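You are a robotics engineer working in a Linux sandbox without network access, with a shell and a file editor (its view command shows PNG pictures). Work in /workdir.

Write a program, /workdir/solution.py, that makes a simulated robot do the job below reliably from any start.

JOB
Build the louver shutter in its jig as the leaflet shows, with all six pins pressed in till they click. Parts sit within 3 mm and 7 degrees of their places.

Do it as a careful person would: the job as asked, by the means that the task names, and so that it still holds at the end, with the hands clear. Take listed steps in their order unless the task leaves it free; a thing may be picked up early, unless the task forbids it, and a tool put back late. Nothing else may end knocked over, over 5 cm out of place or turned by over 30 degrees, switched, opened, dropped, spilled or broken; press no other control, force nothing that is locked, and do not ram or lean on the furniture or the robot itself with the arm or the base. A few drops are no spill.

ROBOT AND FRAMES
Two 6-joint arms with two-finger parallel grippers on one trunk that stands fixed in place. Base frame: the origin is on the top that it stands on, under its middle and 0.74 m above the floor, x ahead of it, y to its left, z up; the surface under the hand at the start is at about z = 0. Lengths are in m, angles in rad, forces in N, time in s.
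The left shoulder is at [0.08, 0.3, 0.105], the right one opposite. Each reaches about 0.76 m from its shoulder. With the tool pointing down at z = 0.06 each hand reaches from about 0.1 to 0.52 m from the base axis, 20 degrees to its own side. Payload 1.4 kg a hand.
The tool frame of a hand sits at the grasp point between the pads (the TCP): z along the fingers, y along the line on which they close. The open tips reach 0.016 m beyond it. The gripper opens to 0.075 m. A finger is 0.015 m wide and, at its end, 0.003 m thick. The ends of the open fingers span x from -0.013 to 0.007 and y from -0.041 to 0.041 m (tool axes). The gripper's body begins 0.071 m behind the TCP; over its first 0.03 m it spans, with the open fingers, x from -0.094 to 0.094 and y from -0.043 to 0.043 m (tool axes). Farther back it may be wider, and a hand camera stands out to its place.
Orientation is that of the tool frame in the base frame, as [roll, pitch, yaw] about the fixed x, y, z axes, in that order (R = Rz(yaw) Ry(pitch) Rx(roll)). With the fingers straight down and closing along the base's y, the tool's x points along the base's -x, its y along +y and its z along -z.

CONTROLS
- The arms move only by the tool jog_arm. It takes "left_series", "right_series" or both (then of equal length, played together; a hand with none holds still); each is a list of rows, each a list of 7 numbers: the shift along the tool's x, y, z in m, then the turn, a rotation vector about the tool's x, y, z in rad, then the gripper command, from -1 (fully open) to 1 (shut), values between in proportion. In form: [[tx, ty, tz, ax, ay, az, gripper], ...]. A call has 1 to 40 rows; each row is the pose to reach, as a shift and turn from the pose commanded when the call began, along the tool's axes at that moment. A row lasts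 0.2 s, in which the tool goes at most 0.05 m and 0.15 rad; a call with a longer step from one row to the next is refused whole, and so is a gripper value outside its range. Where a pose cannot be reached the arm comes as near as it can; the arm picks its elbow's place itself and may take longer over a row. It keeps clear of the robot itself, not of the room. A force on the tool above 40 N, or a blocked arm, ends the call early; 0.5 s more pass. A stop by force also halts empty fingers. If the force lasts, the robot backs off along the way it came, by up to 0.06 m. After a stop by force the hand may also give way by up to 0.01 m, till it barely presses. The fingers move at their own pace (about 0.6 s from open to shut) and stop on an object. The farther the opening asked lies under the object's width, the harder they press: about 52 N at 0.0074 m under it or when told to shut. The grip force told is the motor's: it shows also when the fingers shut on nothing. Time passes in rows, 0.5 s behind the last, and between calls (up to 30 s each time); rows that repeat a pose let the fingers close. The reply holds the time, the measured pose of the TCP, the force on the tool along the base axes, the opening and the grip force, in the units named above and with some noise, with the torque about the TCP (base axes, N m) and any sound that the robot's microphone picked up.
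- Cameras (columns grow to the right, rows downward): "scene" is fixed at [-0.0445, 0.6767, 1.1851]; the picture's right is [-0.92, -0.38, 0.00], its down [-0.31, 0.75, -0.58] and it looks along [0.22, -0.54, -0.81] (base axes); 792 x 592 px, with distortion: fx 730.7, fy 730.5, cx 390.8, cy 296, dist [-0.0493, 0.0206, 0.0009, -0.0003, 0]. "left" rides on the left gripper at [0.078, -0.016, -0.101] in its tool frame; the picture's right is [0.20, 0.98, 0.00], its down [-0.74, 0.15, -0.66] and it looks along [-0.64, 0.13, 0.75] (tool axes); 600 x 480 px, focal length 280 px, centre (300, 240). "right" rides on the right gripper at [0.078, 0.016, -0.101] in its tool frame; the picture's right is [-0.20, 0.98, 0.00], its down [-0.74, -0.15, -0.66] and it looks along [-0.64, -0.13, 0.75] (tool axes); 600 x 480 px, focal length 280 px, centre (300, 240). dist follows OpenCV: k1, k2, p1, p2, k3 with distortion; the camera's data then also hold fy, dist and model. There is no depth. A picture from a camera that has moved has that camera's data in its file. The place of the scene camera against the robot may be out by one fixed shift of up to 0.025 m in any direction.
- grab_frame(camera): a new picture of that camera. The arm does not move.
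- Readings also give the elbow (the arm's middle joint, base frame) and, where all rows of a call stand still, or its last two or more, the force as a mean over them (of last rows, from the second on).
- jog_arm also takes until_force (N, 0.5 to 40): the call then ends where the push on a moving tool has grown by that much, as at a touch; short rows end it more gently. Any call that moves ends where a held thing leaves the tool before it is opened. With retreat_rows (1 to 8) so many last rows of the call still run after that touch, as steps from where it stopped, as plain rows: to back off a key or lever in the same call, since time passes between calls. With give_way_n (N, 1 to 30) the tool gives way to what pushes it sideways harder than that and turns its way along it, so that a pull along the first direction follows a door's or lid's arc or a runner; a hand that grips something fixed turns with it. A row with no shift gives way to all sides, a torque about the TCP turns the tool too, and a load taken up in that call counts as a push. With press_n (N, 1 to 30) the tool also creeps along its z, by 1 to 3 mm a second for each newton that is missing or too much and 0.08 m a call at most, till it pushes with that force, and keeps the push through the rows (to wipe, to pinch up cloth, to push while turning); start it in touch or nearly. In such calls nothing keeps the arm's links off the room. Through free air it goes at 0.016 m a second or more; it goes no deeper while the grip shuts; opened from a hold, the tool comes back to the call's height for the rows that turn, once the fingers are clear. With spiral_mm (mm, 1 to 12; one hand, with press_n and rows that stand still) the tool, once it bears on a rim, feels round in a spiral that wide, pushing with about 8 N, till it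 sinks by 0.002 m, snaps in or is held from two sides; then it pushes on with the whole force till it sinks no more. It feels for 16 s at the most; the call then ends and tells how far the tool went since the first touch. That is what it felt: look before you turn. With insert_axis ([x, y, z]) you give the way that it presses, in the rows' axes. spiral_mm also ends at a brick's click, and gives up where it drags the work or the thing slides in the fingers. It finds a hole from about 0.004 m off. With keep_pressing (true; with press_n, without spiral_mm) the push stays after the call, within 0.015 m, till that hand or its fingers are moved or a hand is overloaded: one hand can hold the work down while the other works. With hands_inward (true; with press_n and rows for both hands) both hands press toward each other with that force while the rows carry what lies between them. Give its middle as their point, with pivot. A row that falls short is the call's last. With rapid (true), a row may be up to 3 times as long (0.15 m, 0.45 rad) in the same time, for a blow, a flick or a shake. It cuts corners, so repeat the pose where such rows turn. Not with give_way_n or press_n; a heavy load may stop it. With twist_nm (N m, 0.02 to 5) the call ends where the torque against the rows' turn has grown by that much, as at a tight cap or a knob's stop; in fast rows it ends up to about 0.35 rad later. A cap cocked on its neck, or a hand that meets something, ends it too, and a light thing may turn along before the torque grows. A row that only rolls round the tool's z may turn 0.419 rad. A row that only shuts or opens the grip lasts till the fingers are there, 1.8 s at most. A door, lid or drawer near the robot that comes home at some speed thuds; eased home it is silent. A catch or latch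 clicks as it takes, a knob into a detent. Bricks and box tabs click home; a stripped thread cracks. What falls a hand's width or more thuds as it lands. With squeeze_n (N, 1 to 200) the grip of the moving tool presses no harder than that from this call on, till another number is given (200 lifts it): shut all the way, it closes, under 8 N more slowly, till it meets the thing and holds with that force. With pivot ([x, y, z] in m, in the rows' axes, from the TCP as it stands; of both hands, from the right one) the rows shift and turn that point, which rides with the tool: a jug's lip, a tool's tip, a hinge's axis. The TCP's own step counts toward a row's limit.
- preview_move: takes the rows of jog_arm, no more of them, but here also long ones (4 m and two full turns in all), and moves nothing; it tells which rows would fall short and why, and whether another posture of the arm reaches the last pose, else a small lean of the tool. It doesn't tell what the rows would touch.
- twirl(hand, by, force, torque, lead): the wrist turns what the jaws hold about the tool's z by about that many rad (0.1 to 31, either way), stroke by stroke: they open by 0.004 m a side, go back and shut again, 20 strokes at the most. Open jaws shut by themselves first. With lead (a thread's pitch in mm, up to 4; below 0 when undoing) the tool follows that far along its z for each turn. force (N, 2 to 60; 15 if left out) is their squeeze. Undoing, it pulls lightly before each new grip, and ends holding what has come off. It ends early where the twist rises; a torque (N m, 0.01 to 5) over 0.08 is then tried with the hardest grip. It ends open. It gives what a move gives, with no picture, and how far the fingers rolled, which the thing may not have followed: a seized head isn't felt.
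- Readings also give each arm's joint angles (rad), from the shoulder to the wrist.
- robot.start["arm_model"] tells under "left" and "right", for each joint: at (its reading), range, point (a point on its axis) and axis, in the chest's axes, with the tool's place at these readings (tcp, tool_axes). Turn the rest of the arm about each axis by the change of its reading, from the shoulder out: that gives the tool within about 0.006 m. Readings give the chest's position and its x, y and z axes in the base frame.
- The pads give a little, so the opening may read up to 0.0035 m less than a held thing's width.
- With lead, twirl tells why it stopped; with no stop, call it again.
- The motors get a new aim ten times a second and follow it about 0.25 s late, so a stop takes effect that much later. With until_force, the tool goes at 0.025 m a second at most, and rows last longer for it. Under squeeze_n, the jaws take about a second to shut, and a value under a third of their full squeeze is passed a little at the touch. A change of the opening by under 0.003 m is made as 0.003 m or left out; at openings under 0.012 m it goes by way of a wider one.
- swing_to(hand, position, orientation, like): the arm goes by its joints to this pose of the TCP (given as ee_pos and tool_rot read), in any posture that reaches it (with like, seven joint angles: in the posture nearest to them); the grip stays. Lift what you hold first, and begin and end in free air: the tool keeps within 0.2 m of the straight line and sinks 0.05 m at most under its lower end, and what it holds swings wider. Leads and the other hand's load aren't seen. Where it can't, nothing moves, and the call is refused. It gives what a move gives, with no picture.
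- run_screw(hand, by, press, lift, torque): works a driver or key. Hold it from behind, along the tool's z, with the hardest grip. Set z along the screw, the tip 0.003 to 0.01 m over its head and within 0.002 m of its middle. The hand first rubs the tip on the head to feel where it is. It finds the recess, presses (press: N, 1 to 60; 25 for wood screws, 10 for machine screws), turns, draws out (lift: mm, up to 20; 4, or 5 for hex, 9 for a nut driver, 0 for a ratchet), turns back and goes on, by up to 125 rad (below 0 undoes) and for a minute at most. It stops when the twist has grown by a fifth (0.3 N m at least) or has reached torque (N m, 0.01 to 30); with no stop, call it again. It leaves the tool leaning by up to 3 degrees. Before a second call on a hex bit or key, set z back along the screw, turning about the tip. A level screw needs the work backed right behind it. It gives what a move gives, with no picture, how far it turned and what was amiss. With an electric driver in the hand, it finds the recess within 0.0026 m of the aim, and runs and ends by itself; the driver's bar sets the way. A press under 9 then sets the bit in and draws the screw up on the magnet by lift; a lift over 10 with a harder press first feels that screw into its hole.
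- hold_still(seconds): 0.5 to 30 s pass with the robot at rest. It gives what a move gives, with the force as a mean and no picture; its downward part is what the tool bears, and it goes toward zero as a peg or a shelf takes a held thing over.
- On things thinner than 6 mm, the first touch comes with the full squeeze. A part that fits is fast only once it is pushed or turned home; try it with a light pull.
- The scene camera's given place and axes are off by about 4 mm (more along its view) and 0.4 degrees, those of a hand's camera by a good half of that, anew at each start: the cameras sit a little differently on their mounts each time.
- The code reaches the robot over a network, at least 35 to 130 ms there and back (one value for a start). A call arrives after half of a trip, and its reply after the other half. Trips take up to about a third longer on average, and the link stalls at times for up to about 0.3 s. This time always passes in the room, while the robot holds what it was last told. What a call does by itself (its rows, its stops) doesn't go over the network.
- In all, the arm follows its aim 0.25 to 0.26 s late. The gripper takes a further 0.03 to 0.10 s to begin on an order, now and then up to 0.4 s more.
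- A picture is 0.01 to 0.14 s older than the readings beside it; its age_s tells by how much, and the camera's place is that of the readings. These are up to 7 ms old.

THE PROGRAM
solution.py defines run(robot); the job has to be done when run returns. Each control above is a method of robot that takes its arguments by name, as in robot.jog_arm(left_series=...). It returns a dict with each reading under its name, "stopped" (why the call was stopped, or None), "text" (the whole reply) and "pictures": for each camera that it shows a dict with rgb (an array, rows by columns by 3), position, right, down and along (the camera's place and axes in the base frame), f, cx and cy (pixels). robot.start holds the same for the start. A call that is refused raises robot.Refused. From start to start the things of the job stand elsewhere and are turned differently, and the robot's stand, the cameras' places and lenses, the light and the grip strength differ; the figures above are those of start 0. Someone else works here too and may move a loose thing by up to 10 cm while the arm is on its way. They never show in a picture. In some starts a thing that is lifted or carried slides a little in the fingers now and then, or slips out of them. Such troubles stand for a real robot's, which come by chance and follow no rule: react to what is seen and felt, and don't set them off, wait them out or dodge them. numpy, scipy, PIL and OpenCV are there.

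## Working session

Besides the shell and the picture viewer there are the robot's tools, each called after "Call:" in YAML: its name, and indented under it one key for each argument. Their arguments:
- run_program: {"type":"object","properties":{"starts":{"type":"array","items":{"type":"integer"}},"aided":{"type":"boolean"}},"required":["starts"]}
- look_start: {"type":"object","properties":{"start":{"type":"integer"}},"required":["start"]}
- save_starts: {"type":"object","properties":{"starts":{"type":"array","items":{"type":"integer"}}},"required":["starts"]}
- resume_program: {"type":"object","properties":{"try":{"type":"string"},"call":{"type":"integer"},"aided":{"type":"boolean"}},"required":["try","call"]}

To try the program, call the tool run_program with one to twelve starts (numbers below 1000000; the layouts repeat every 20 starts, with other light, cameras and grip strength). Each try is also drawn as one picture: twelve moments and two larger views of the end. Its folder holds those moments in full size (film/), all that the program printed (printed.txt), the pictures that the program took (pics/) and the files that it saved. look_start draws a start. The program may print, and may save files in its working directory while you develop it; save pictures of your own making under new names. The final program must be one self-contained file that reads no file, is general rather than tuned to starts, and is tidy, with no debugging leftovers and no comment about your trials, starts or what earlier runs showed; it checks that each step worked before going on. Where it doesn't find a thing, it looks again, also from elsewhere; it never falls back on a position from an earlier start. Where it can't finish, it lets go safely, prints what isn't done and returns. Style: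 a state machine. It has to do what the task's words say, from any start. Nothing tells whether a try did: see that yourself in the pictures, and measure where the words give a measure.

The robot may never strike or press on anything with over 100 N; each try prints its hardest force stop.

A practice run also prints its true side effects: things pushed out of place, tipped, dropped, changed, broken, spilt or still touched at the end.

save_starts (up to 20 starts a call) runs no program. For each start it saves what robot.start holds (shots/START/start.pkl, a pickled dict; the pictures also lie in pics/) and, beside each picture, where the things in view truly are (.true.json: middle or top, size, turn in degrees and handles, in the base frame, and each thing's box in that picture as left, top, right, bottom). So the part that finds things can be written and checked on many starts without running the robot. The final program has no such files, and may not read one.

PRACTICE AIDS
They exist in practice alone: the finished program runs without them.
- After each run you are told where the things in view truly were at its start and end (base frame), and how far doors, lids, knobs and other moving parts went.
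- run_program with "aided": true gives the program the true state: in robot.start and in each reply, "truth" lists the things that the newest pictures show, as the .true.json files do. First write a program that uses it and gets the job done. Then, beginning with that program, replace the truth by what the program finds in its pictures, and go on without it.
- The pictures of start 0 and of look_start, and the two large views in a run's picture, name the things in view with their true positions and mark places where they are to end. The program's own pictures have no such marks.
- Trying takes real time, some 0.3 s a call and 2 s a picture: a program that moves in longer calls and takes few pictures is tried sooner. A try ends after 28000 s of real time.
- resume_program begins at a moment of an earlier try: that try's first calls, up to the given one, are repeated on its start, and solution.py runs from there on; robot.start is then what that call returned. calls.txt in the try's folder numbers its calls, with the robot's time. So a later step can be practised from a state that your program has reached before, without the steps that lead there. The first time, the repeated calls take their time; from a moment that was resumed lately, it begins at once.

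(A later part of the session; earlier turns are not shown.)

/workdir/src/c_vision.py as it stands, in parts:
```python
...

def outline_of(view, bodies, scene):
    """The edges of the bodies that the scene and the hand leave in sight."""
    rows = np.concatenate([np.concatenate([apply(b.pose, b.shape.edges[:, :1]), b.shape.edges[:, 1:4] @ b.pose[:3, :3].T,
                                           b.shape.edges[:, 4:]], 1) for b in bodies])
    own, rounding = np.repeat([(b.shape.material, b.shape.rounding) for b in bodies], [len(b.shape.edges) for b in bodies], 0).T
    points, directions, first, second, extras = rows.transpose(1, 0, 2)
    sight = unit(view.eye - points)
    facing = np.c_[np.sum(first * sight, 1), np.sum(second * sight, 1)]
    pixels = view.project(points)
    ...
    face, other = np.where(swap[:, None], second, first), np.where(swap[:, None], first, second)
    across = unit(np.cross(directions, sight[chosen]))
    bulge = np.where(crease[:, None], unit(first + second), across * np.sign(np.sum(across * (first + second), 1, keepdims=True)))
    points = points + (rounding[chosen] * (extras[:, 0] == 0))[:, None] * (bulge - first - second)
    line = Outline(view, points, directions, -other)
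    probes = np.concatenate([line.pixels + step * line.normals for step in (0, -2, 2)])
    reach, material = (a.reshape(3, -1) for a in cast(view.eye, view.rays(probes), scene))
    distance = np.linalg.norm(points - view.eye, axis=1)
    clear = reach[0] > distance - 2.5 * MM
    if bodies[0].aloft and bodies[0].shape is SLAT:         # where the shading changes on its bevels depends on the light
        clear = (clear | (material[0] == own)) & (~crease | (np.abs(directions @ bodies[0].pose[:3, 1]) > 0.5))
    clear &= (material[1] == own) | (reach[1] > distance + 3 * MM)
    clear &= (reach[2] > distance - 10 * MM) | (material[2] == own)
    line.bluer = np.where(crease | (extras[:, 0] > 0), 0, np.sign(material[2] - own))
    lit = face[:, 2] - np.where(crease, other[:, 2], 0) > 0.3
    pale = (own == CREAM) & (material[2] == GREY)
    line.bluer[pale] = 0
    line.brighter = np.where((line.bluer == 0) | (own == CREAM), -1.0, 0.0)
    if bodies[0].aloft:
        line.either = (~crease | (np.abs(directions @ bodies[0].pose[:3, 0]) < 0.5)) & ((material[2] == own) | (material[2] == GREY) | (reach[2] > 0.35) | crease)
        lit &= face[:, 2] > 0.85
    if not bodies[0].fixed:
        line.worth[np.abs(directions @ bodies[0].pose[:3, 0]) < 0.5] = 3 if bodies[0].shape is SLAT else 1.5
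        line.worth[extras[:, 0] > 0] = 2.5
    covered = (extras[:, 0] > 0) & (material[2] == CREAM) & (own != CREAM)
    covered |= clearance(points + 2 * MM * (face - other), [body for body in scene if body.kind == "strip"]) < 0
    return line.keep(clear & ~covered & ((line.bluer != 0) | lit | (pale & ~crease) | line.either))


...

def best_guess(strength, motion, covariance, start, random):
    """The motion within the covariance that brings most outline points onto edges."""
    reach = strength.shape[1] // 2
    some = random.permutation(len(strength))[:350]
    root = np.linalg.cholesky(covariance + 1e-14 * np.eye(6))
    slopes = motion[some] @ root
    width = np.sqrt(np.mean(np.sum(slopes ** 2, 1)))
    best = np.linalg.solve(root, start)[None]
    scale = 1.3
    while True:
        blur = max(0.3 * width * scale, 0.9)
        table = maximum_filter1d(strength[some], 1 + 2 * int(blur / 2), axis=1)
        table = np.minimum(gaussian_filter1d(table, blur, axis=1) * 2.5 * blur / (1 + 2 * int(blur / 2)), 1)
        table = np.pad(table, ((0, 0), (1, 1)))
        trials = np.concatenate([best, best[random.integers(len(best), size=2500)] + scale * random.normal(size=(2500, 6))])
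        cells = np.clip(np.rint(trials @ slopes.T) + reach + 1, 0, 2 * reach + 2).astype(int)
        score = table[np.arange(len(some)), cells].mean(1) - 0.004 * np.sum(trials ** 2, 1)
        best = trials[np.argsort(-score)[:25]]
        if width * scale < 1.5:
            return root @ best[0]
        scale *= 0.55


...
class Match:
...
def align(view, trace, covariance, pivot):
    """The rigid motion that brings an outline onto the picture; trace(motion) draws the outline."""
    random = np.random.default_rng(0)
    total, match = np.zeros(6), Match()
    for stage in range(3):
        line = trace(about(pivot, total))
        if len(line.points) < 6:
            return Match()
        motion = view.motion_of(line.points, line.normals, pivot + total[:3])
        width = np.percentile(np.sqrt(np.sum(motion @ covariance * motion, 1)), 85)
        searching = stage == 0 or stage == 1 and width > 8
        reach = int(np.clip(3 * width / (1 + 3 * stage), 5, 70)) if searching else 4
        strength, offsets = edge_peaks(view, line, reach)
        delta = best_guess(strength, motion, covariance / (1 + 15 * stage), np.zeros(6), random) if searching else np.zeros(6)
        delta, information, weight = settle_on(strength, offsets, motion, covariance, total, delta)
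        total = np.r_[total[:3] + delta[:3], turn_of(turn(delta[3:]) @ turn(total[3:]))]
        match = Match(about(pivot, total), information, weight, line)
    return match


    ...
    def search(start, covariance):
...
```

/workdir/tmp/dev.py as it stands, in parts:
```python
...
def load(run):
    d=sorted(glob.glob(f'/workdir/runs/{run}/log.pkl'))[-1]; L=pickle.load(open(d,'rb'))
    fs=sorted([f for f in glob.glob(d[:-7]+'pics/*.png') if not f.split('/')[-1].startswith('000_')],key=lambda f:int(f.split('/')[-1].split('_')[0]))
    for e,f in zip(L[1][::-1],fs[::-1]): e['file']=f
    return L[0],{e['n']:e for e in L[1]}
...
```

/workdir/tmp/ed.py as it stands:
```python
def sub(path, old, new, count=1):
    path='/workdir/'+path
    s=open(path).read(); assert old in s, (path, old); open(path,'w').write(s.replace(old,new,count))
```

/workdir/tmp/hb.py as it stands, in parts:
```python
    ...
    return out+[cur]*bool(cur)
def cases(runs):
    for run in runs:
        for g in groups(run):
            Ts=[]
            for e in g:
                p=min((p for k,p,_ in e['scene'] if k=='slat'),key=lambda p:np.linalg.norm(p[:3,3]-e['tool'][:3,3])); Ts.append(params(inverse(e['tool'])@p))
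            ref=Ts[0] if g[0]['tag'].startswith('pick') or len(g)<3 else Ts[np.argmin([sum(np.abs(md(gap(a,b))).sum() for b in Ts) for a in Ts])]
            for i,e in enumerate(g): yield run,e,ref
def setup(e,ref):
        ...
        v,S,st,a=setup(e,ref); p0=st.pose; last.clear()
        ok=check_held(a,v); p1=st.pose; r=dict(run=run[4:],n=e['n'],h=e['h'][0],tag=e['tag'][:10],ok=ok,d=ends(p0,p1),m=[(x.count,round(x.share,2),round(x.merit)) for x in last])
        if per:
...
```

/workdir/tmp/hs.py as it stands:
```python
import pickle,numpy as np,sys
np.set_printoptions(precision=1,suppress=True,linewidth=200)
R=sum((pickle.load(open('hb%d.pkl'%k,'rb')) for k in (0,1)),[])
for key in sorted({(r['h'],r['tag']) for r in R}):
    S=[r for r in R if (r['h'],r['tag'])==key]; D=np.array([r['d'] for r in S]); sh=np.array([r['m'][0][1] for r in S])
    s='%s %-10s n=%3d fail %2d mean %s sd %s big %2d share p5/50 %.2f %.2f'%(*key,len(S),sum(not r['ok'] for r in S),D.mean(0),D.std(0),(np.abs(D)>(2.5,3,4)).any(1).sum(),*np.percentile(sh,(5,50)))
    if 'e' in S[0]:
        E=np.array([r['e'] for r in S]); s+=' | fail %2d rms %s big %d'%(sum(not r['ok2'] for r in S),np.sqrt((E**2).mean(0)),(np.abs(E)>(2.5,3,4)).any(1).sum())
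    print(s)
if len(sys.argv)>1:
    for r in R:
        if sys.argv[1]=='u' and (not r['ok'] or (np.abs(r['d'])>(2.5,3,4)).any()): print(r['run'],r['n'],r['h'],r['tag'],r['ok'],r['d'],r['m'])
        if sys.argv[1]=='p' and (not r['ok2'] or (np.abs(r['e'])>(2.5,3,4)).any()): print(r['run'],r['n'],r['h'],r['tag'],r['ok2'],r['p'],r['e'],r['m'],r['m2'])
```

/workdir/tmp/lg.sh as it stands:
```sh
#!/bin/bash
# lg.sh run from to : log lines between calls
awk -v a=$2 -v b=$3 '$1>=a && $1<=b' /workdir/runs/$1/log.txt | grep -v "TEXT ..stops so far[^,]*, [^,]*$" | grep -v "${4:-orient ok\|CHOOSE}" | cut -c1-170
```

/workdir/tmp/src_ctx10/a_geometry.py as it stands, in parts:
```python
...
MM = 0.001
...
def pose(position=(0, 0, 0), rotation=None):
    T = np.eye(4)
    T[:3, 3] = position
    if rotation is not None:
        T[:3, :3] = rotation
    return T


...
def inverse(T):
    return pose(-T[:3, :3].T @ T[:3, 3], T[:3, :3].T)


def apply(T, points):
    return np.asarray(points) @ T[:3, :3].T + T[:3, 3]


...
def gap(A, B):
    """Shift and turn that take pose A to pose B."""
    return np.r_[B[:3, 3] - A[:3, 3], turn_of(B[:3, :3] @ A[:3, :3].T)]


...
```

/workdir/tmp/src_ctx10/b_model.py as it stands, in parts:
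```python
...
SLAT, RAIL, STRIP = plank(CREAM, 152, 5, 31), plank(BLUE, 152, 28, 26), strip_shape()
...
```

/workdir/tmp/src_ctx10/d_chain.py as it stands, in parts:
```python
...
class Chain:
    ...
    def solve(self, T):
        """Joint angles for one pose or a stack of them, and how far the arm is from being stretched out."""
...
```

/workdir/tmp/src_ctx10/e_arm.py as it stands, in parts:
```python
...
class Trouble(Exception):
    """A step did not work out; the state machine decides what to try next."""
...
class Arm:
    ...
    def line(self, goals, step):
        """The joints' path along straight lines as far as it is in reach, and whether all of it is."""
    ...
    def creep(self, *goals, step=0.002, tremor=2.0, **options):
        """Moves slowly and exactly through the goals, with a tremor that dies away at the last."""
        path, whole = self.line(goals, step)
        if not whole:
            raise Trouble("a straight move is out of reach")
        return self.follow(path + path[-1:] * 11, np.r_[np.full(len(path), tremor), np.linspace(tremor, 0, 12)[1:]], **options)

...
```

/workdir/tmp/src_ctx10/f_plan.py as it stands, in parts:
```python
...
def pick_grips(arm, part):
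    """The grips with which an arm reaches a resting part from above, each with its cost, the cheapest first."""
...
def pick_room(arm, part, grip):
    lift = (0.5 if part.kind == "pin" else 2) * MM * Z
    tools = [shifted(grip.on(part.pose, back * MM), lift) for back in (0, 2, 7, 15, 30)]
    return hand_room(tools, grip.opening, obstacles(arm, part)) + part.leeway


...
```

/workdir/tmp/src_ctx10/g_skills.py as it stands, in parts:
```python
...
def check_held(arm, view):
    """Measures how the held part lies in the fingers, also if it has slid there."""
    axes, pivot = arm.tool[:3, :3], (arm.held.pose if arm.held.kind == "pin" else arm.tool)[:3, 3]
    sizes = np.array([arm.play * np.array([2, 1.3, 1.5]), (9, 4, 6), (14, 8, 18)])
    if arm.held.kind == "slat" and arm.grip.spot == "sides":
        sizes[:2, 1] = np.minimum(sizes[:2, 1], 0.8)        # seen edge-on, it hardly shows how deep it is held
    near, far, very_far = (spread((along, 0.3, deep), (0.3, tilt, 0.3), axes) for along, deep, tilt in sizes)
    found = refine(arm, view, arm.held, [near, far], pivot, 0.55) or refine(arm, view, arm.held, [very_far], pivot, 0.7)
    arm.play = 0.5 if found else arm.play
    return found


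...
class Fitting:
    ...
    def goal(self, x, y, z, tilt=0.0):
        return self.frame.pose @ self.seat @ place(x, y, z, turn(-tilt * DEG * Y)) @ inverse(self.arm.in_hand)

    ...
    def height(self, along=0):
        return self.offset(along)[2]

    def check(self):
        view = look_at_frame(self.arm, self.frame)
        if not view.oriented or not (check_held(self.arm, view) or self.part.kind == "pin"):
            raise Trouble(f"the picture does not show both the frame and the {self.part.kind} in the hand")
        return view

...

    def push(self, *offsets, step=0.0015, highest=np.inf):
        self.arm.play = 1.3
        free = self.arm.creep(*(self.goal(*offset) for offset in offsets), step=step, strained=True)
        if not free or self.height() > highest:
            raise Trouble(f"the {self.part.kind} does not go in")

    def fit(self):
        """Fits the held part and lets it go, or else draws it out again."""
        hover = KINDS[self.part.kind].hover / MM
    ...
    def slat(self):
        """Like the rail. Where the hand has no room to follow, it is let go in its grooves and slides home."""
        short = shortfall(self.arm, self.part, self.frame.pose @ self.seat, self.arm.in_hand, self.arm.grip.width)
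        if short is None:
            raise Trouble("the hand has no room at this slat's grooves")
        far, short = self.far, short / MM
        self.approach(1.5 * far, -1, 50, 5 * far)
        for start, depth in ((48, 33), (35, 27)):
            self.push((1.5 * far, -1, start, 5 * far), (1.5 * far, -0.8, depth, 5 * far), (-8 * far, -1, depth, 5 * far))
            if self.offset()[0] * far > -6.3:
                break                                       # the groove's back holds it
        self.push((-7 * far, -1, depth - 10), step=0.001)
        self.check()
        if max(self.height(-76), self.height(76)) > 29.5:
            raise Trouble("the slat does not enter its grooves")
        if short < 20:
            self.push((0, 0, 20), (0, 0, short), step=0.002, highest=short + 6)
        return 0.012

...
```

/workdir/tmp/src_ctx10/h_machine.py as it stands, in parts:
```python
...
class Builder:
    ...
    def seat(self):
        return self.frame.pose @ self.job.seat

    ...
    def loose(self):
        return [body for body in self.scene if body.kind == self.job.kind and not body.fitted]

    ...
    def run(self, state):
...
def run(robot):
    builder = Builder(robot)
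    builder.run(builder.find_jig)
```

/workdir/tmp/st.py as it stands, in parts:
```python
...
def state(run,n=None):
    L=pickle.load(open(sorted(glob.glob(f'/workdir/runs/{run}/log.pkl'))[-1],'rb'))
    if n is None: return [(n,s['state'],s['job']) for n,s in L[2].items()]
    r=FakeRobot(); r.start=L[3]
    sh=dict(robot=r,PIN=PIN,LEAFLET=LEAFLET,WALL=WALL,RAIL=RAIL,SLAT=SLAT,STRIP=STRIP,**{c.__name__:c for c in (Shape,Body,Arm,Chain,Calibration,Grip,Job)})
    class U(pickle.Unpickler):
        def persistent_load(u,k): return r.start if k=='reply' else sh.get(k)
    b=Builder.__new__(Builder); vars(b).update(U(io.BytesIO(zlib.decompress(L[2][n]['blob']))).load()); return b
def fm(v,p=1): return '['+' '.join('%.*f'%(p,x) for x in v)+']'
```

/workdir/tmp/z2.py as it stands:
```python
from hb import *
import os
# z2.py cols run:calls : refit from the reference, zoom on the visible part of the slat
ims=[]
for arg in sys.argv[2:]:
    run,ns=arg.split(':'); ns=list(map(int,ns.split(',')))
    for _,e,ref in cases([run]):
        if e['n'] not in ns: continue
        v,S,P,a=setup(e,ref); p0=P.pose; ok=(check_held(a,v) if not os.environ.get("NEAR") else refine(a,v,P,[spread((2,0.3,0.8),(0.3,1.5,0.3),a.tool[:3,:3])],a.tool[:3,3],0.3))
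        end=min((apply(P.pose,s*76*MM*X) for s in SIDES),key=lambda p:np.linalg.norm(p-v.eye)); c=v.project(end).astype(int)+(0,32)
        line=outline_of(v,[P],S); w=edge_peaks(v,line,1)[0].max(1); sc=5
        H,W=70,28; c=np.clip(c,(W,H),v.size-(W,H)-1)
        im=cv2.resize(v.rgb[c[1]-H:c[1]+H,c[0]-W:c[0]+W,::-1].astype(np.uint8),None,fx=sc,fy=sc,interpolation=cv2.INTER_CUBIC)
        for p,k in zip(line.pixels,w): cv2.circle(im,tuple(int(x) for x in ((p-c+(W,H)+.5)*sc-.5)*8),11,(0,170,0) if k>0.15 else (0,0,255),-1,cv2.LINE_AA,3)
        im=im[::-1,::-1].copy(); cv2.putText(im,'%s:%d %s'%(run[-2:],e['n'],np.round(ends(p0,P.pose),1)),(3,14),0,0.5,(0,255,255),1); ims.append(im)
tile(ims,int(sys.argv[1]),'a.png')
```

View /workdir/tmp/a.png

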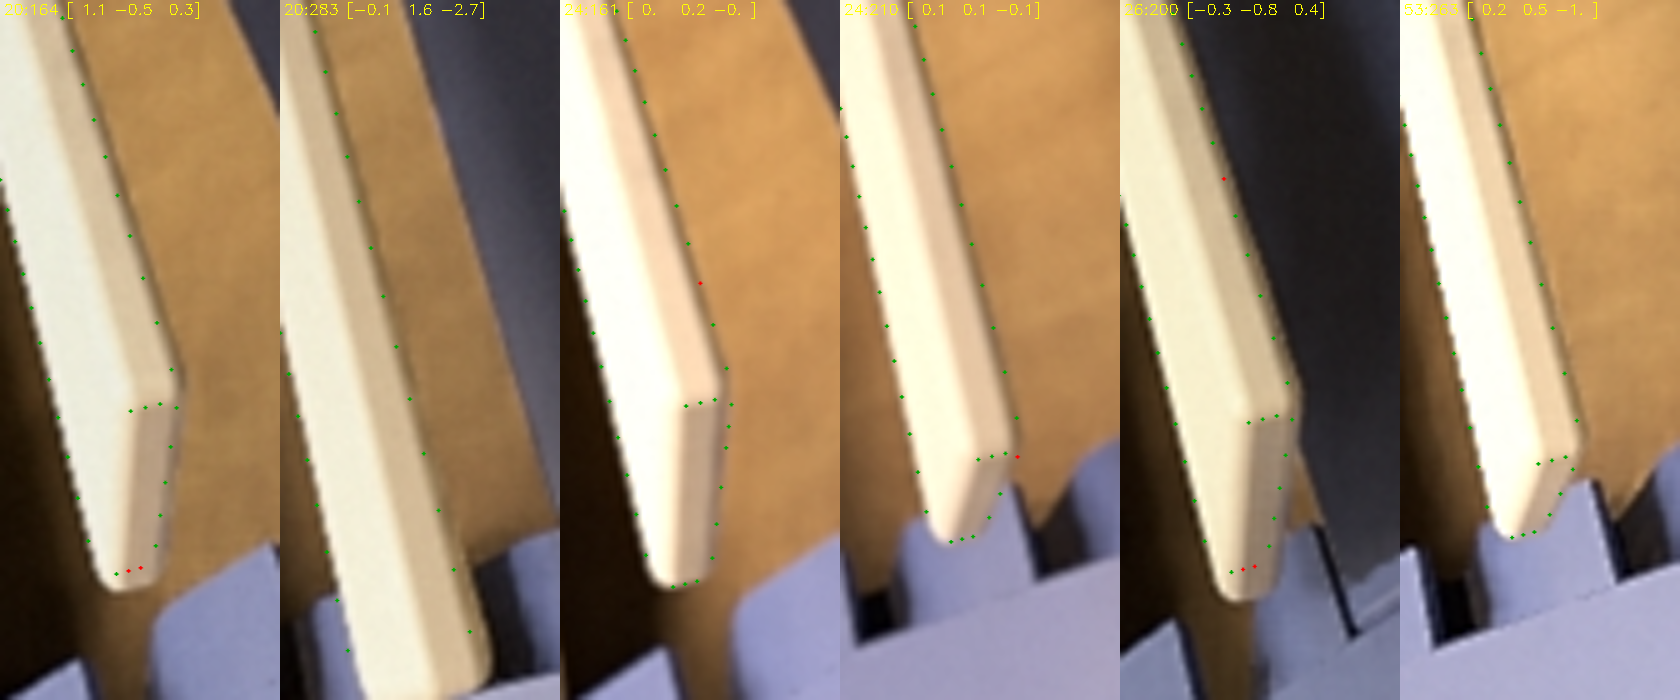

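```bash
cd /workdir/tmp; export OMP_NUM_THREADS=1; cat > e1.py <<'E'
from ed import sub
sub('src/c_vision.py','''    if bodies[0].aloft and bodies[0].shape is SLAT:         # where the shading changes on its bevels depends on the light
        clear = (clear | (material[0] == own)) & (~crease | (np.abs(directions @ bodies[0].pose[:3, 1]) > 0.5))
''','''''')
sub('src/c_vision.py','''    clear = reach[0] > distance - 2.5 * MM
    clear &= (material[1] == own) | (reach[1] > distance + 3 * MM)
    clear &= (reach[2] > distance - 10 * MM) | (material[2] == own)
''','''    clear = reach[0] > distance - 2.5 * MM
    runs = np.abs(directions @ bodies[0].pose[:3, :3]).argmax(1)                # along its length, its width or its height
    if not bodies[0].fixed:
        line.worth[runs > 0] = 3 if bodies[0].shape is SLAT else 1.5
        line.worth[extras[:, 0] > 0] = 2.5
    if bodies[0].aloft and bodies[0].shape is SLAT:         # where the shading changes on its bevels depends on the light
        clear, line.worth = (clear | (material[0] == own)) & (~crease | (runs == 1)), np.array(WW)[runs]
    clear &= ((material[1] == own) | (reach[1] > distance + 3 * MM)) & ((reach[2] > distance - 10 * MM) | (material[2] == own))
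''')
sub('src/c_vision.py','''    if not bodies[0].fixed:
        line.worth[np.abs(directions @ bodies[0].pose[:3, 0]) < 0.5] = 3 if bodies[0].shape is SLAT else 1.5
        line.worth[extras[:, 0] > 0] = 2.5
''','')
sub('src/c_vision.py','(~crease | (np.abs(directions @ bodies[0].pose[:3, 0]) < 0.5))','(~crease | (runs > 0))')
sub('src/c_vision.py','def best_guess(strength, motion, covariance, start, random):','def best_guess(strength, worth, motion, covariance, random):')
sub('src/c_vision.py','best = np.linalg.solve(root, start)[None]\n    scale = 1.3','best, scale = np.zeros((1, 6)), 1.3')
sub('src/c_vision.py','table[np.arange(len(some)), cells].mean(1) - 0.004','table[np.arange(len(some)), cells] @ worth[some] / worth[some].sum() - 0.004')
sub('src/c_vision.py','best_guess(strength, motion, covariance / (1 + 15 * stage), np.zeros(6), random)','best_guess(strength, line.worth, motion, covariance / (1 + 15 * stage), random)')
sub('src/c_vision.py','def outline_of(','WW = (0.4, 3, 1)\ndef outline_of(')
E
python e1.py; cat >> hb.py <<'E'
E
python - <<'E'
s=open('hb.py').read()
# settle the reference on the first clear view, and leave out the grips that were really jammed
s=s.replace("            for i,e in enumerate(g): yield run,e,ref","""            if len(g)>6 or (run,g[0]['n']) in SKIP: continue
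            if (run,g[0]['n']) in REF: ref=REF[run,g[0]['n']]
            for i,e in enumerate(g): yield run,dict(e,first=g[0]['n']),ref""").replace("def cases(","SKIP=set(); REF=pickle.load(open('href.pkl','rb')) if glob.glob('href.pkl') else {}\ndef cases(")
s=s.replace("r=dict(run=run[4:],","r=dict(key=(run,e['first']),T=inverse(e['tool'])@p1,run=run[4:],")
open('hb.py','w').write(s)
E
time (python hb.py 0 2 p & python hb.py 1 2 p; wait); python hs.py u
```

```text
l hand_over< n= 85 fail  0 mean [ 0.2 -0.9  0.5] sd [0.2 1.5 1.3] big  4 share p5/50 0.67 0.87 | fail  0 rms [0.8 2.5 1.6] big 18
l pick_up<fe n= 57 fail  0 mean [0.  0.1 0. ] sd [0.  0.1 0.1] big  0 share p5/50 0.94 0.98 | fail  0 rms [0.1 1.  0.7] big 0
l pick_up<pi n= 25 fail  0 mean [ 0.   0.1 -0. ] sd [0.  0.1 0. ] big  0 share p5/50 0.96 0.98 | fail  0 rms [0.1 0.9 0.5] big 0
r check<appr n=334 fail  0 mean [-0.   0.1 -0.4] sd [0.5 2.5 1.4] big 17 share p5/50 0.65 0.88 | fail  0 rms [1.2 3.4 2.4] big 85
r check<slat n=167 fail  0 mean [ 0.1  0.6 -0.9] sd [0.6 1.5 1.2] big  3 share p5/50 0.67 0.95 | fail  0 rms [1.7 4.3 2.6] big 82
r pick_up<fe n= 55 fail  0 mean [ 0. -0. -0.] sd [0.1 0.2 0.2] big  0 share p5/50 0.96 0.98 | fail  0 rms [0.5 1.1 0.7] big 2
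r pick_up<pi n= 26 fail  0 mean [-0. -0.  0.] sd [0.  0.1 0.1] big  0 share p5/50 0.96 0.98 | fail  0 rms [0.1 1.1 0.7] big 0
start20 164 r check<appr True [ 0.2 -3.1  1.6] [(45, 0.92, 19), (45, 0.92, 27)]
start20 166 r check<appr True [ 0.2 -3.3  1.7] [(47, 0.96, 26), (47, 0.96, 30)]
start34 160 r check<appr True [-1.3 -4.   1.6] [(47, 0.96, 21), (48, 0.98, 33)]
start34 162 r check<appr True [-1.2 -3.7  1.5] [(48, 0.98, 24), (48, 0.98, 32)]
start34 165 r check<slat True [-0.5  3.8 -3.7] [(45, 0.92, 24), (44, 0.94, 16)]
start32 242 r check<appr True [-0.2  3.2 -2.8] [(36, 0.78, 13), (36, 0.78, 19)]
start36 213 r check<appr True [ -0.9 -17.1  12.3] [(39, 0.81, 11), (40, 0.85, 25)]
start36 226 r check<appr True [-0.5  3.2 -2.1] [(44, 0.98, 25), (43, 0.98, 28)]
start53 174 r check<appr True [ 2.8 -0.9  0.8] [(48, 1.0, 36), (48, 1.0, 36)]
start53 176 r check<appr True [ 2.8 -0.7  0.6] [(48, 1.0, 33), (48, 1.0, 34)]
start53 179 r check<slat True [ 2.6 -2.   1.1] [(36, 0.88, 8), (38, 0.93, 21)]
start26 166 r check<appr True [-1.4 -4.1  1.7] [(47, 0.98, 21), (48, 0.98, 31)]
start26 169 r check<appr True [-1.3 -3.9  1.6] [(44, 0.92, 19), (46, 0.94, 28)]
start26 198 r check<appr True [-2.5 -5.7  4.1] [(45, 0.92, 29), (45, 0.92, 27)]
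start26 200 r check<appr True [-2.5 -6.4  3.9] [(43, 0.91, 14), (43, 0.88, 29)]
start26 208 r check<appr True [-2.7 -6.   4.4] [(44, 0.9, 18), (48, 0.98, 32)]
start26 211 r check<appr True [-2.3 -5.9  3.4] [(48, 0.96, 31), (46, 0.94, 32)]
start31 87 l hand_over< True [ 0.3 -3.5  2.2] [(38, 0.83, 16), (47, 1.0, 34)]
start37 71 r check<appr True [ -3.2  26.4 -12.4] [(23, 0.49, -13), (46, 0.96, 32)]
start37 73 r check<appr True [ -3.2  26.7 -12.4] [(28, 0.6, -11), (46, 0.98, 34)]
start37 77 r check<slat True [-2.  12.3 -7.6] [(32, 0.68, -6), (40, 0.8, 25)]
start40 52 l hand_over< True [ 0.1 -3.2  2.1] [(46, 0.98, 30), (46, 0.98, 32)]
start40 85 l hand_over< True [ 0.3 -3.1  2.1] [(34, 0.74, 13), (40, 0.87, 30)]
start40 181 l hand_over< True [ 0.2 -3.   2.1] [(34, 0.74, 18), (35, 0.76, 24)]
real	1m36.901s
user	2m51.228s
sys	0m0.341s
```

```bash
cd /workdir/tmp; export OMP_NUM_THREADS=1; cp ../src/c_vision.py c_keep.py; python - <<'E'
from ed import sub
sub('src/c_vision.py','& (~crease | (runs == 1)), np.array','& ~crease, np.array')
E
time (python hb.py 0 2 p & python hb.py 1 2 p; wait); python hs.py u; cp c_keep.py ../src/c_vision.py
```

```text
l hand_over< n= 85 fail  0 mean [ 0.2 -0.1 -0. ] sd [0.1 1.  1. ] big  0 share p5/50 0.73 0.90 | fail  0 rms [0.8 3.3 2. ] big 27
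l pick_up<fe n= 57 fail  0 mean [ 0.1 -0.6  0.4] sd [0.1 0.3 0.2] big  0 share p5/50 0.93 1.00 | fail  0 rms [0.4 2.8 1.7] big 15
l pick_up<pi n= 25 fail  0 mean [ 0.1 -0.5  0.3] sd [0.  0.3 0.3] big  0 share p5/50 0.95 1.00 | fail  0 rms [0.2 2.5 1.4] big 6
r check<appr n=334 fail  0 mean [-0.   0.6 -0.8] sd [0.5 2.3 1.4] big  4 share p5/50 0.73 0.90 | fail  0 rms [1.5 4.1 2.8] big 123
r check<slat n=167 fail  0 mean [-0.   0.9 -1.1] sd [0.5 1.4 1.3] big  2 share p5/50 0.79 0.97 | fail  0 rms [3.  4.5 2.7] big 99
r pick_up<fe n= 55 fail  0 mean [ 0.1 -0.6  0.3] sd [0.1 0.3 0.3] big  0 share p5/50 0.95 1.00 | fail  0 rms [0.6 2.8 1.4] big 11
r pick_up<pi n= 26 fail  0 mean [ 0.1 -0.7  0.4] sd [0.  0.3 0.2] big  0 share p5/50 0.98 1.00 | fail  0 rms [0.6 2.8 1.4] big 5
start34 165 r check<slat True [-0.6  4.3 -4. ] [(44, 0.96, 19), (44, 0.98, 23)]
start53 174 r check<appr True [2.7 0.  0.1] [(45, 1.0, 25), (45, 0.98, 28)]
start53 176 r check<appr True [ 2.9 -2.3  1.2] [(41, 0.89, 12), (45, 1.0, 28)]
start37 71 r check<appr True [ -3.1  25.7 -12.1] [(22, 0.51, -6), (43, 0.96, 26)]
start37 73 r check<appr True [ -3.1  26.2 -12.3] [(27, 0.63, -6), (44, 0.98, 27)]
start37 77 r check<slat True [-0.5  4.4 -4.5] [(35, 0.78, 6), (40, 0.98, 16)]
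real	1m51.859s
user	3m15.481s
sys	0m0.464s
```

```bash
cd /workdir/tmp; export OMP_NUM_THREADS=1; rm -f a.png; python z2.py 6 026_start36:213 026_start31:87 026_start40:52 023_start34:165 026_start32:242 026_start37:77
```

```text
(no output)
```

View /workdir/tmp/a.png

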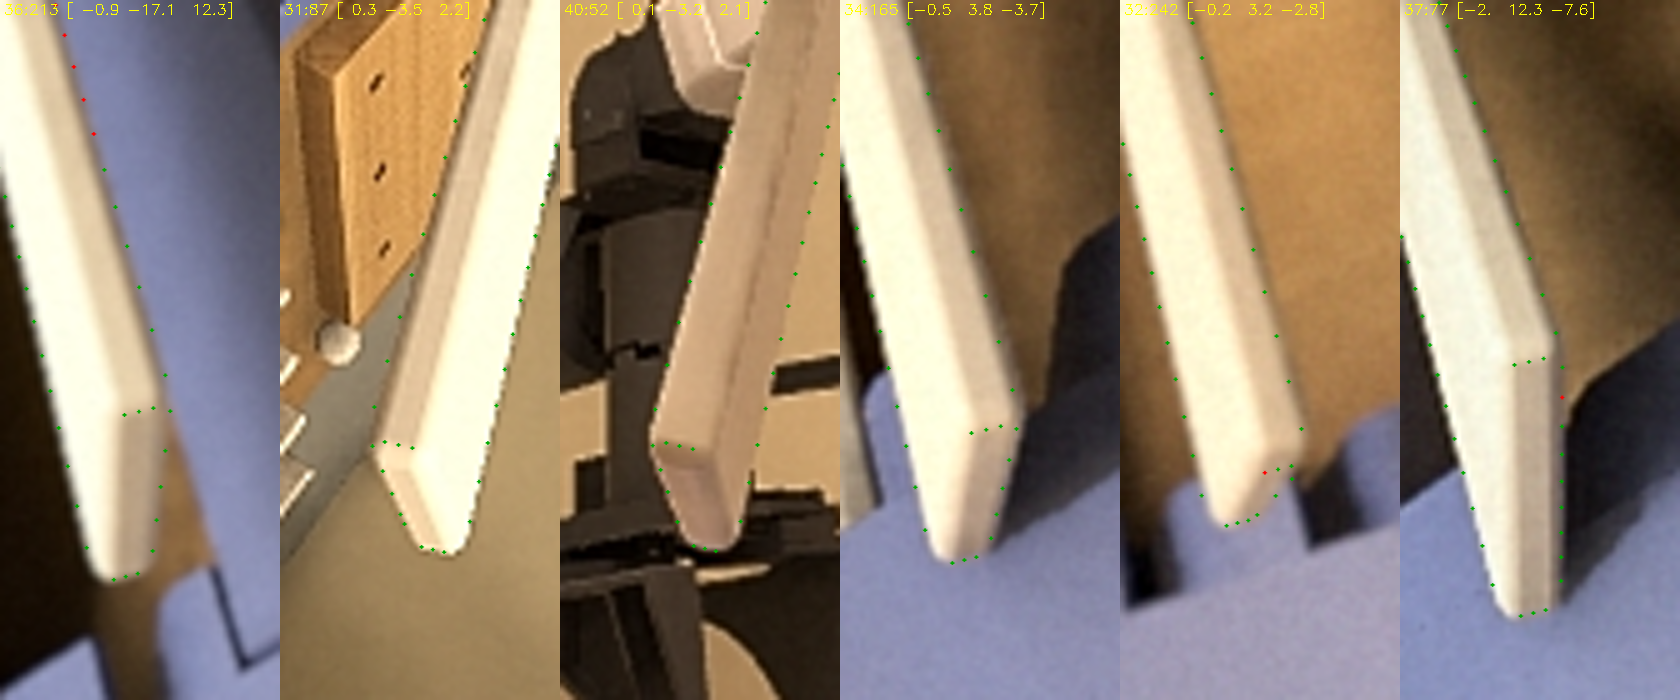

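```bash
cd /workdir/tmp; export OMP_NUM_THREADS=1; python - <<'E'
from ed import sub
sub('src/c_vision.py','WW = (0.4, 3, 1)\n','')
sub('src/c_vision.py','np.array(WW)[runs]','np.array([0.4, 3, 1])[runs]')
sub('src/g_skills.py','sizes[:2, 1] = np.minimum(sizes[:2, 1], 0.8)        # seen','sizes[:, 1] = np.minimum(sizes[:, 1], (0.8, 0.8, 2))    # seen')
E
./lg.sh 026_start37 69 125 | head -70; cat > j2.py <<'E'
import re,glob
import numpy as np
rows=[]
for d in sorted(glob.glob('/workdir/runs/02[2356]_*')):
    L=open(d+'/log.txt').read().split('\n'); last=None
    for l in L:
        m=re.match(r'(\d+)\s+r push<slat.* miss \[(.*)\] F \[(.*)\]',l)
        if m: last=(d[-11:],m[1],np.array(m[2].split(),float),np.array(m[3].split(),float))
        if 'slat held' in l: last=None
        if ' CHECK ' in l and last: rows.append(last); last=None
F=np.array([np.linalg.norm(r[3]) for r in rows]); M=np.array([np.linalg.norm(r[2][:3]) for r in rows])
print(len(rows),np.percentile(F,(50,90,99)),np.percentile(M,(50,90,99)))
for r,f,m in zip(rows,F,M):
    if f>9 or m>3.5: print(r)
E
python j2.py
```

```text
69 FIT t=164 cpu=17 slat 1 
71       slat held ok 31 0.63 8 / 37 0.69 15 [-0.8 0.1 -0.1 0.1 -1.8 0.1]
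72    r settle<approach<slat<fit<fit miss [0.0 -0.2 0.0 -0.1 0.0 -0.1] F [-3.0 -1.5 -0.2] 0.004
73       slat held ok 38 0.78 10 / 40 0.85 24 [-3.1 -0.0 -0.2 0.2 -3.2 -0.1]
74    r push<slat<fit<fit miss [1.2 2.3 2.5 0.8 -0.5 0.0] F [-0.1 -0.3 -0.6] 0.004
75    r push<slat<fit<fit miss [5.9 2.4 3.6 0.7 -0.5 -1.7] F [3.0 0.0 1.9] 0.004
76    r push<slat<fit<fit miss [5.7 1.6 3.5 0.6 -0.4 -1.5] F [3.9 -0.7 4.2] 0.004
77       slat held ok 29 0.72 9 / 45 0.87 39 [7.0 -0.0 1.6 0.0 7.9 -0.0]
78    TEXT ['stops so far: 1, the hardest at 40 N', 'stopped in row 19 (right hand): the force on the tool passed its limit at 40 N (the readings are from after the stop)
79    r push<slat<fit<fit miss [-2.9 -6.9 11.2 0.8 1.7 0.3] F [2.0 0.8 2.0] 0.004
80 RECOVER t=203 cpu=18 slat 1 the slat does not go in
82 ROUTE t=205 cpu=18 slat 1 
82 FIT t=205 cpu=18 slat 1 
84       slat held ok 29 0.51 -15 / 40 0.74 17 [-3.1 -0.1 3.3 -0.0 10.9 -0.1]
85    r settle<approach<slat<fit<fit miss [-2.8 -4.3 -3.3 -1.2 0.5 -0.1] F [-0.8 0.3 -0.6] 0.004
86    r settle<approach<slat<fit<fit miss [-2.3 -3.6 -2.8 -1.0 0.5 -0.1] F [1.4 0.6 -0.4] 0.004
87    r settle<approach<slat<fit<fit miss [-2.4 -3.4 -3.0 -0.9 0.6 -0.0] F [1.2 1.7 -0.1] 0.004
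88    r settle<approach<slat<fit<fit miss [-1.8 -3.2 -2.5 -0.7 0.5 -0.1] F [-0.4 -0.9 0.7] 0.004
89       slat held ok 41 0.75 16 / 42 0.75 20 [-0.1 0.0 -0.0 -0.1 -0.1 -0.0]
90    r push<slat<fit<fit miss [1.2 0.7 2.6 0.4 -0.2 -0.5] F [-0.4 -1.2 1.1] 0.004
91    r push<slat<fit<fit miss [1.9 3.2 6.2 1.6 -0.7 -0.6] F [1.4 -0.3 1.0] 0.004
92    r push<slat<fit<fit miss [2.2 4.8 8.0 2.3 -0.2 -0.7] F [1.3 0.3 4.1] 0.004
93       slat held ok 38 0.79 18 / 37 0.73 16 [-0.5 0.1 -0.1 -0.1 0.2 0.1]
94    r push<slat<fit<fit miss [-2.8 5.4 11.7 3.3 2.0 -0.6] F [-7.2 -18.4 19.2] 0.0042
96 CHECK t=250 cpu=19 slat 1 
98       slat at [0.7 137.2 27.4] FAILED 20 0.36 -23 / 28 0.48 -10 [0.0 0.0 0.0 0.0 0.0 0.0]
101       slat at [-0.1 137.7 27.4] FAILED 36 0.40 -37 / 54 0.60 11 [0.0 0.0 0.0 0.0 0.0 0.0]
103       slat at [-0.7 137.9 27.4] FAILED 43 0.51 -0 / 40 0.45 -12 [0.0 0.0 0.0 0.0 0.0 0.0]
103 RECOVER t=270 cpu=21 slat 1 a slat is not where it was
105 SEARCH t=273 cpu=21 slat 1 
109   FOUND slat [-12.0 138.8 30.7] [-13 -121 -121] doubt 0.0
109 JUDGE t=283 cpu=28 slat 1 
109   OFF slat 1 [-11.3 3.0 1.7 -17.1 -161.4 -66.9] [26.1 19.0]
109 RECOVER t=283 cpu=28 slat 1 the slat 1 is not in its seat
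111 FETCH t=289 cpu=30 slat 1 
111   plan left sides 0.00 [0.0 290.0 27.5] [0.00 0.00 -1.00]
113       slat at [-0.4 290.6 27.6] ok 104 0.96 101 / 104 0.96 101 [-0.4 0.6 0.1 0.0 -0.0 0.0]
114    l pick_up<fetch miss [3.7 -0.4 -0.2 -0.2 -0.4 0.2] F [-0.3 0.1 0.7] 0.022
117       slat held ok 62 1.00 77 / 63 1.00 80 [-0.6 -0.0 -0.2 0.1 -0.4 0.1]
117 ROUTE t=304 cpu=31 slat 1 
117 HAND_OVER t=304 cpu=33 slat 1 
117   plan sides 0.28 [-2.2 63.0 194.9] [0.05 1.00 0.04]
119       slat held FAILED 29 0.46 5 / 29 0.47 10 [-0.0 0.0 -0.0 0.0 0.0 -0.0]
119       slat held ok 46 0.72 38 [-0.8 0.3 6.6 -0.3 -0.0 0.1]
121       slat at [2.4 63.8 195.4] ok 90 0.89 59 / 99 0.95 100 [-2.8 6.3 1.4 0.5 0.3 -1.0]
122    r settle<hand_over<hand_over<r miss [-1.2 -1.9 -2.0 -0.8 0.1 0.0] F [0.8 -0.3 -1.7] 0.0218
123    r settle<hand_over<hand_over<r miss [-1.3 -0.7 -1.9 -0.7 0.0 0.1] F [0.9 0.2 -2.6] 0.0218
124    r settle<hand_over<hand_over<r miss [-0.7 -0.9 -2.1 -0.6 0.0 0.0] F [0.1 0.7 -2.3] 0.0218
125    r settle<hand_over<hand_over<r miss [-0.4 -1.0 -1.6 -0.7 0.2 0.0] F [-1.1 -0.6 0.1] 0.0218
220 [ 2.3947348   4.4195643  12.13622656] [ 0.95131125  1.67984734 12.25562123]
('022_start12', '193', array([-7.9,  8.2, 12.9,  3.9,  3.8,  0.6]), array([ 1.8, -1.7,  7.9]))
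('022_start15', '105', array([-5.1,  1.3,  6.4,  2. ,  1.6,  0.6]), array([-3. , -7.9,  9.4]))
('023_start20', '105', array([-1. , -1.7,  4.4,  0.2,  1. ,  0. ]), array([-1.6, -6.4,  4.5]))
('023_start23', '105', array([-1.5, -1.5,  3.6,  0.6,  0.7,  0.2]), array([3.3, 0.2, 4.3]))
('023_start30', '188', array([-2.3, -1.4,  2.4,  0.1,  0.6,  0.7]), array([-2.3, -3.7,  0.7]))
('023_start34', '135', array([-0.7, -1.7,  3.7,  0.2,  1. ,  0.1]), array([ 2.3, -2.2,  5.6]))
('023_start34', '166', array([-7. ,  4.1, 10.7,  2.4,  3.3,  0.6]), array([ 0.2, -5.7,  8.2]))
('026_start36', '230', array([-3.1, -0.2,  1.7,  0.5,  0.5,  0.5]), array([2.7, 0. , 2.1]))
('026_start37', '94', array([-2.8,  5.4, 11.7,  3.3,  2. , -0.6]), array([ -7.2, -18.4,  19.2]))
('026_start40', '287', array([-1. , -2.3,  5.6,  0.7, -0.7,  0.7]), array([ -1.8, -20.7,  22.8]))
```

```bash
cd /workdir/tmp; cat > j3.py <<'E'
import re,glob
import numpy as np
np.set_printoptions(precision=1,suppress=True)
rows=[]; s=0.7071
for d in sorted(glob.glob('/workdir/runs/02[2356]_*')):
    L=open(d+'/log.txt').read().split('\n'); cur=None
    for l in L:
        if re.search(r' FIT .* slat',l): cur=dict(run=d[-11:],n=l.split()[0],job=l.split()[-1],p=[],out=None,k=None); rows.append(cur)
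        if cur is None: continue
        m=re.match(r'(\d+)\s+r push<slat.* miss \[(.*)\] F \[(.*)\]',l)
        if m: g=np.array(m[2].split(),float); cur['p'].append((g[0],s*(g[1]+g[2]),s*(g[2]-g[1]),np.linalg.norm(np.array(m[3].split(),float))))
        if 'slat held' in l and cur['p']: cur['k']=len(cur['p'])-1
        if ' RECOVER ' in l: cur['out']=' '.join(l.split()[6:]); cur=None
        elif ' PRESS ' in l: cur['out']='press'; cur=None
        elif ' FETCH ' in l or ' SEARCH' in l: cur['out']='ok'; cur=None
ok=[r for r in rows if r['out']=='ok' and r['k'] is not None]
A=np.array([r['p'][r['k']] for r in ok]); print(len(rows),len(ok)); print(np.percentile(A,(0,1,10,50,90,99,100),axis=0))
for r in rows:
    if r['out']!='ok' or abs(r['p'][r['k']][1])>3.2 or abs(r['p'][-1][1])>3.2: print(r['run'],r['n'],r['job'],r['out'],r['k'],*[np.array(p) for p in r['p']])
E
python j3.py
```

```text
276 237
[[ 2.1  0.5 -1.8  0.4]
 [ 3.5  0.7 -1.6  0.6]
 [ 4.3  1.  -1.1  1.2]
 [ 4.8  1.4 -0.5  2.7]
 [ 5.3  1.8  0.1  4.7]
 [ 6.1  2.1  0.8  6.1]
 [ 6.6  2.6  1.1  6.5]]
022_start12 67 1 the slat does not enter its grooves None
022_start12 78 1 a slat is not where it was NoneTraceback (most recent call last):
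  File "/workdir/tmp/j3.py", line 19, in <module>
    if r['out']!='ok' or abs(r['p'][r['k']][1])>3.2 or abs(r['p'][-1][1])>3.2: print(r['run'],r['n'],r['job'],r['out'],r['k'],*[np.array(p) for p in r['p']])
                             ~~~~~~^^^^^^^^
TypeError: list indices must be integers or slices, not NoneType
```

```bash
cd /workdir/tmp; sed -i "s/if r\['out'\]!='ok' or abs(r\['p'\]\[r\['k'\]\]\[1\])>3.2 or abs(r\['p'\]\[-1\]\[1\])>3.2:/if r['p'] and (r['out']!='ok' or r['k'] is not None and abs(r['p'][r['k']][1])>3.2 or abs(r['p'][-1][1])>3.2):/" j3.py; python j3.py | cut -c1-190
```

```text
276 237
[[ 2.1  0.5 -1.8  0.4]
 [ 3.5  0.7 -1.6  0.6]
 [ 4.3  1.  -1.1  1.2]
 [ 4.8  1.4 -0.5  2.7]
 [ 5.3  1.8  0.1  4.7]
 [ 6.1  2.1  0.8  6.1]
 [ 6.6  2.6  1.1  6.5]]
022_start12 182 5 a slat is not where it was 1 [-0.3  7.4  1.8  4.4] [-2.3 10.1  1.3  4.4] [-7.9 14.9  3.3  8.3]
022_start15 97 9 a slat is not where it was 1 [0.5 1.5 0.8 3. ] [0.2 3.4 0.6 2.6] [-5.1  5.4  3.6 12.6]
023_start20 195 5 the slat does not enter its grooves 1 [5.2 1.7 0.8 1.7] [5.1 0.8 0.1 2. ]
023_start23 195 5 the slat does not enter its grooves 1 [4.6 1.1 0.6 3.6] [4.7 1.6 0.3 1.9]
023_start24 281 10 press 1 [5.3 0.9 0.1 1.2] [ 5.4  1.1 -0.6  2.5]
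023_start26 196 5 the slat does not enter its grooves 1 [4.5 1.7 0.8 4.2] [4.6 1.8 0.6 1.2]
023_start34 158 4 a slat is not where it was 1 [1.8 4.7 0.8 2. ] [-1.5  7.5  2.5  7.8] [-7.  10.5  4.7 10. ]
026_start22 230 5 the slat does not enter its grooves 1 [5.2 2.1 0.3 2.2] [ 4.7  1.5 -0.1  3.5]
026_start36 211 5 the slat does not enter its grooves 2 [ 1.2  1.8 -0.4  0.8] [2.1 1.6 0.8 3.1] [3.8 2.5 0.6 1.6]
026_start37 69 1 the slat does not go in 2 [1.2 3.4 0.1 0.7] [5.9 4.2 0.8 3.6] [5.7 3.6 1.3 5.8] [-2.9  3.  12.8  2.9]
026_start37 82 1 a slat is not where it was 2 [1.2 2.3 1.3 1.7] [1.9 6.6 2.1 1.7] [2.2 9.1 2.3 4.3] [-2.8 12.1  4.5 27.6]
026_start37 132 1 the slat does not enter its grooves 1 [7.5 1.  1.4 6.2] [7.6 0.6 2.3 9.8]
026_start37 145 1 the slat does not enter its grooves 1 [6.4 0.5 2.1 5.5] [ 8.   0.4  2.9 11.9]
026_start37 156 1 the slat does not enter its grooves 1 [6.7 0.5 2.3 2.4] [ 8.2  0.4  3.4 12.2]
026_start37 166 1 the picture does not show both the frame and the slat in the hand 1 [4.5 1.6 1.8 2.5] [ 6.3  1.3  3.1 10.6]
026_start37 190 1 the slat does not enter its grooves 1 [8.7 2.6 2.8 6.1] [ 6.9  3.5  6.8 26.6]
026_start37 201 1 the slat does not enter its grooves 1 [7.6 1.3 1.6 5.4] [ 7.   2.7  6.2 23.9]
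026_start37 211 1 the slat does not enter its grooves 1 [6.6 1.3 1.9 2.6] [ 6.8  2.5  5.8 23. ]
026_start40 265 9 the slat does not go in 2 [-0.   2.9  0.1  1.8] [2.9 4.2 0.9 5. ] [1.6 3.5 0.8 4.8] [-3.6  3.7  7.4 30.9]
026_start40 278 9 the slat 9 is not in its seat 2 [-0.8  0.6 -0.5  2.1] [2.6 2.  0.6 3.7] [0.7 2.7 0.3 6.3] [-1.   2.3  5.6 30.8]
026_start45 200 5 the slat does not enter its grooves 1 [4.6 1.6 0.9 3.8] [ 5.3  1.1 -0.3  2.1]
026_start45 213 5 the slat does not enter its grooves 1 [4.4 2.1 0.9 0.3] [4.1 1.4 0.4 2.4]
```

```bash
cd /workdir/tmp; export OMP_NUM_THREADS=1; python - <<'E'
from ed import sub
sub('src/g_skills.py','''    def push(self, *offsets, step=0.0015, highest=np.inf):
        self.arm.play = 1.3
        free = self.arm.creep(*(self.goal(*offset) for offset in offsets), step=step, strained=True)
        if not free or self.height() > highest:
            raise Trouble(f"the {self.part.kind} does not go in")
''','''    def push(self, *offsets, step=0.0015, highest=np.inf):
        """Creeps through the offsets in touch with the frame, and tells how far the hand is held off the last."""
        self.arm.play = 1.3
        free = self.arm.creep(*(self.goal(*offset) for offset in offsets), step=step, strained=True)
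        if not free or self.height() > highest:
            raise Trouble(f"the {self.part.kind} does not go in")
        return gap(self.goal(*offsets[-1]), self.arm.tool)[:3] @ self.seat[:3, :3] / MM
''')
sub('src/g_skills.py','''        self.push((-7 * far, -1, depth - 10), step=0.001)
        self.check()
        if max(self.height(-76), self.height(76)) > 29.5:
            raise Trouble("the slat does not enter its grooves")
        if short < 20:
            self.push((0, 0, 20), (0, 0, short), step=0.002, highest=short + 6)
''','''        held_back, beside, above = self.push((-7 * far, -1, depth - 10), step=0.001)
        self.check()
        if held_back * far < 1.8 or abs(beside) > 3.2 or above > 2 or max(self.height(-76), self.height(76)) > 29.5:
            raise Trouble("the slat does not enter its grooves")
        if short < 20:
            beside = self.push((0, 0, 20), (0, 0, short), step=0.002, highest=short + 6)[1]
            if abs(beside) > 4.5 or self.arm.force > 20:
                raise Trouble("the slat does not slide in its grooves")
''')
E
cat st.py; cat > s1.py <<'E'
from st import *
b=state('026_start37',111)
part=b.loose()[0]; print(part.strayed, part.pose.round(3), apply(part.pose,np.outer((-76,76),X)*MM)/MM)
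for arm in b.arms:
    G=pick_grips(arm,part)
    R=sorted(((pick_room(arm,part,g)/MM,c,g.spot,fm((g.pose)[:3,3]/MM)) for c,g in G),key=lambda r:-r[0])
    print(arm.side,len(G),R[:6])
E
python s1.py; rm -f a.png; python v.py 026_start37 2 1.2 98 103 k=slat
```

```text
from dev import *
import io,zlib
class FakeRobot:
    class Refused(Exception): pass
def state(run,n=None):
    L=pickle.load(open(sorted(glob.glob(f'/workdir/runs/{run}/log.pkl'))[-1],'rb'))
    if n is None: return [(n,s['state'],s['job']) for n,s in L[2].items()]
    r=FakeRobot(); r.start=L[3]
    sh=dict(robot=r,PIN=PIN,LEAFLET=LEAFLET,WALL=WALL,RAIL=RAIL,SLAT=SLAT,STRIP=STRIP,**{c.__name__:c for c in (Shape,Body,Arm,Chain,Calibration,Grip,Job)})
    class U(pickle.Unpickler):
        def persistent_load(u,k): return r.start if k=='reply' else sh.get(k)
    b=Builder.__new__(Builder); vars(b).update(U(io.BytesIO(zlib.decompress(L[2][n]['blob']))).load()); return b
def fm(v,p=1): return '['+' '.join('%.*f'%(p,x) for x in v)+']'
True [[-0.978  0.209  0.001 -0.012]
 [ 0.001  0.     1.     0.139]
 [ 0.209  0.978 -0.     0.031]
 [ 0.     0.     0.     1.   ]] [[ 62.281 138.695  14.869]
 [-86.378 138.836  46.562]]
left 85 [(np.float64(-2.869014678885069), np.float64(2.468578433984596), 'top', '[49.6 14.9 0.0]'), (np.float64(-2.9190420382102995), np.float64(2.7131951659502387), 'top', '[51.0 15.0 0.0]'), (np.float64(-2.9535258206056025), np.float64(2.367426146880699), 'top', '[48.1 14.6 0.0]'), (np.float64(-2.9825016946909075), np.float64(2.997826746666438), 'top', '[52.4 15.0 0.0]'), (np.float64(-3.0587595804162855), np.float64(3.322501104638758), 'top', '[53.8 14.7 0.0]'), (np.float64(-4.129061350672786), np.float64(2.37344950874809), 'top', '[46.5 14.1 0.0]')]
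right 47 [(np.float64(-2.869014678885069), np.float64(3.1988378464334684), 'top', '[49.6 14.9 0.0]'), (np.float64(-2.9190420382102995), np.float64(3.25593980660899), 'top', '[51.0 15.0 0.0]'), (np.float64(-2.9535258206056025), np.float64(3.201041931522678), 'top', '[48.1 14.6 0.0]'), (np.float64(-2.9825016946909075), np.float64(3.3685966303135126), 'top', '[52.4 15.0 0.0]'), (np.float64(-3.0587595804162855), np.float64(3.5341706848017274), 'top', '[53.8 14.7 0.0]'), (np.float64(-3.2674081054163624), np.float64(3.444278015877539), 'top', '[49.6 14.3 -0.0]')]
```

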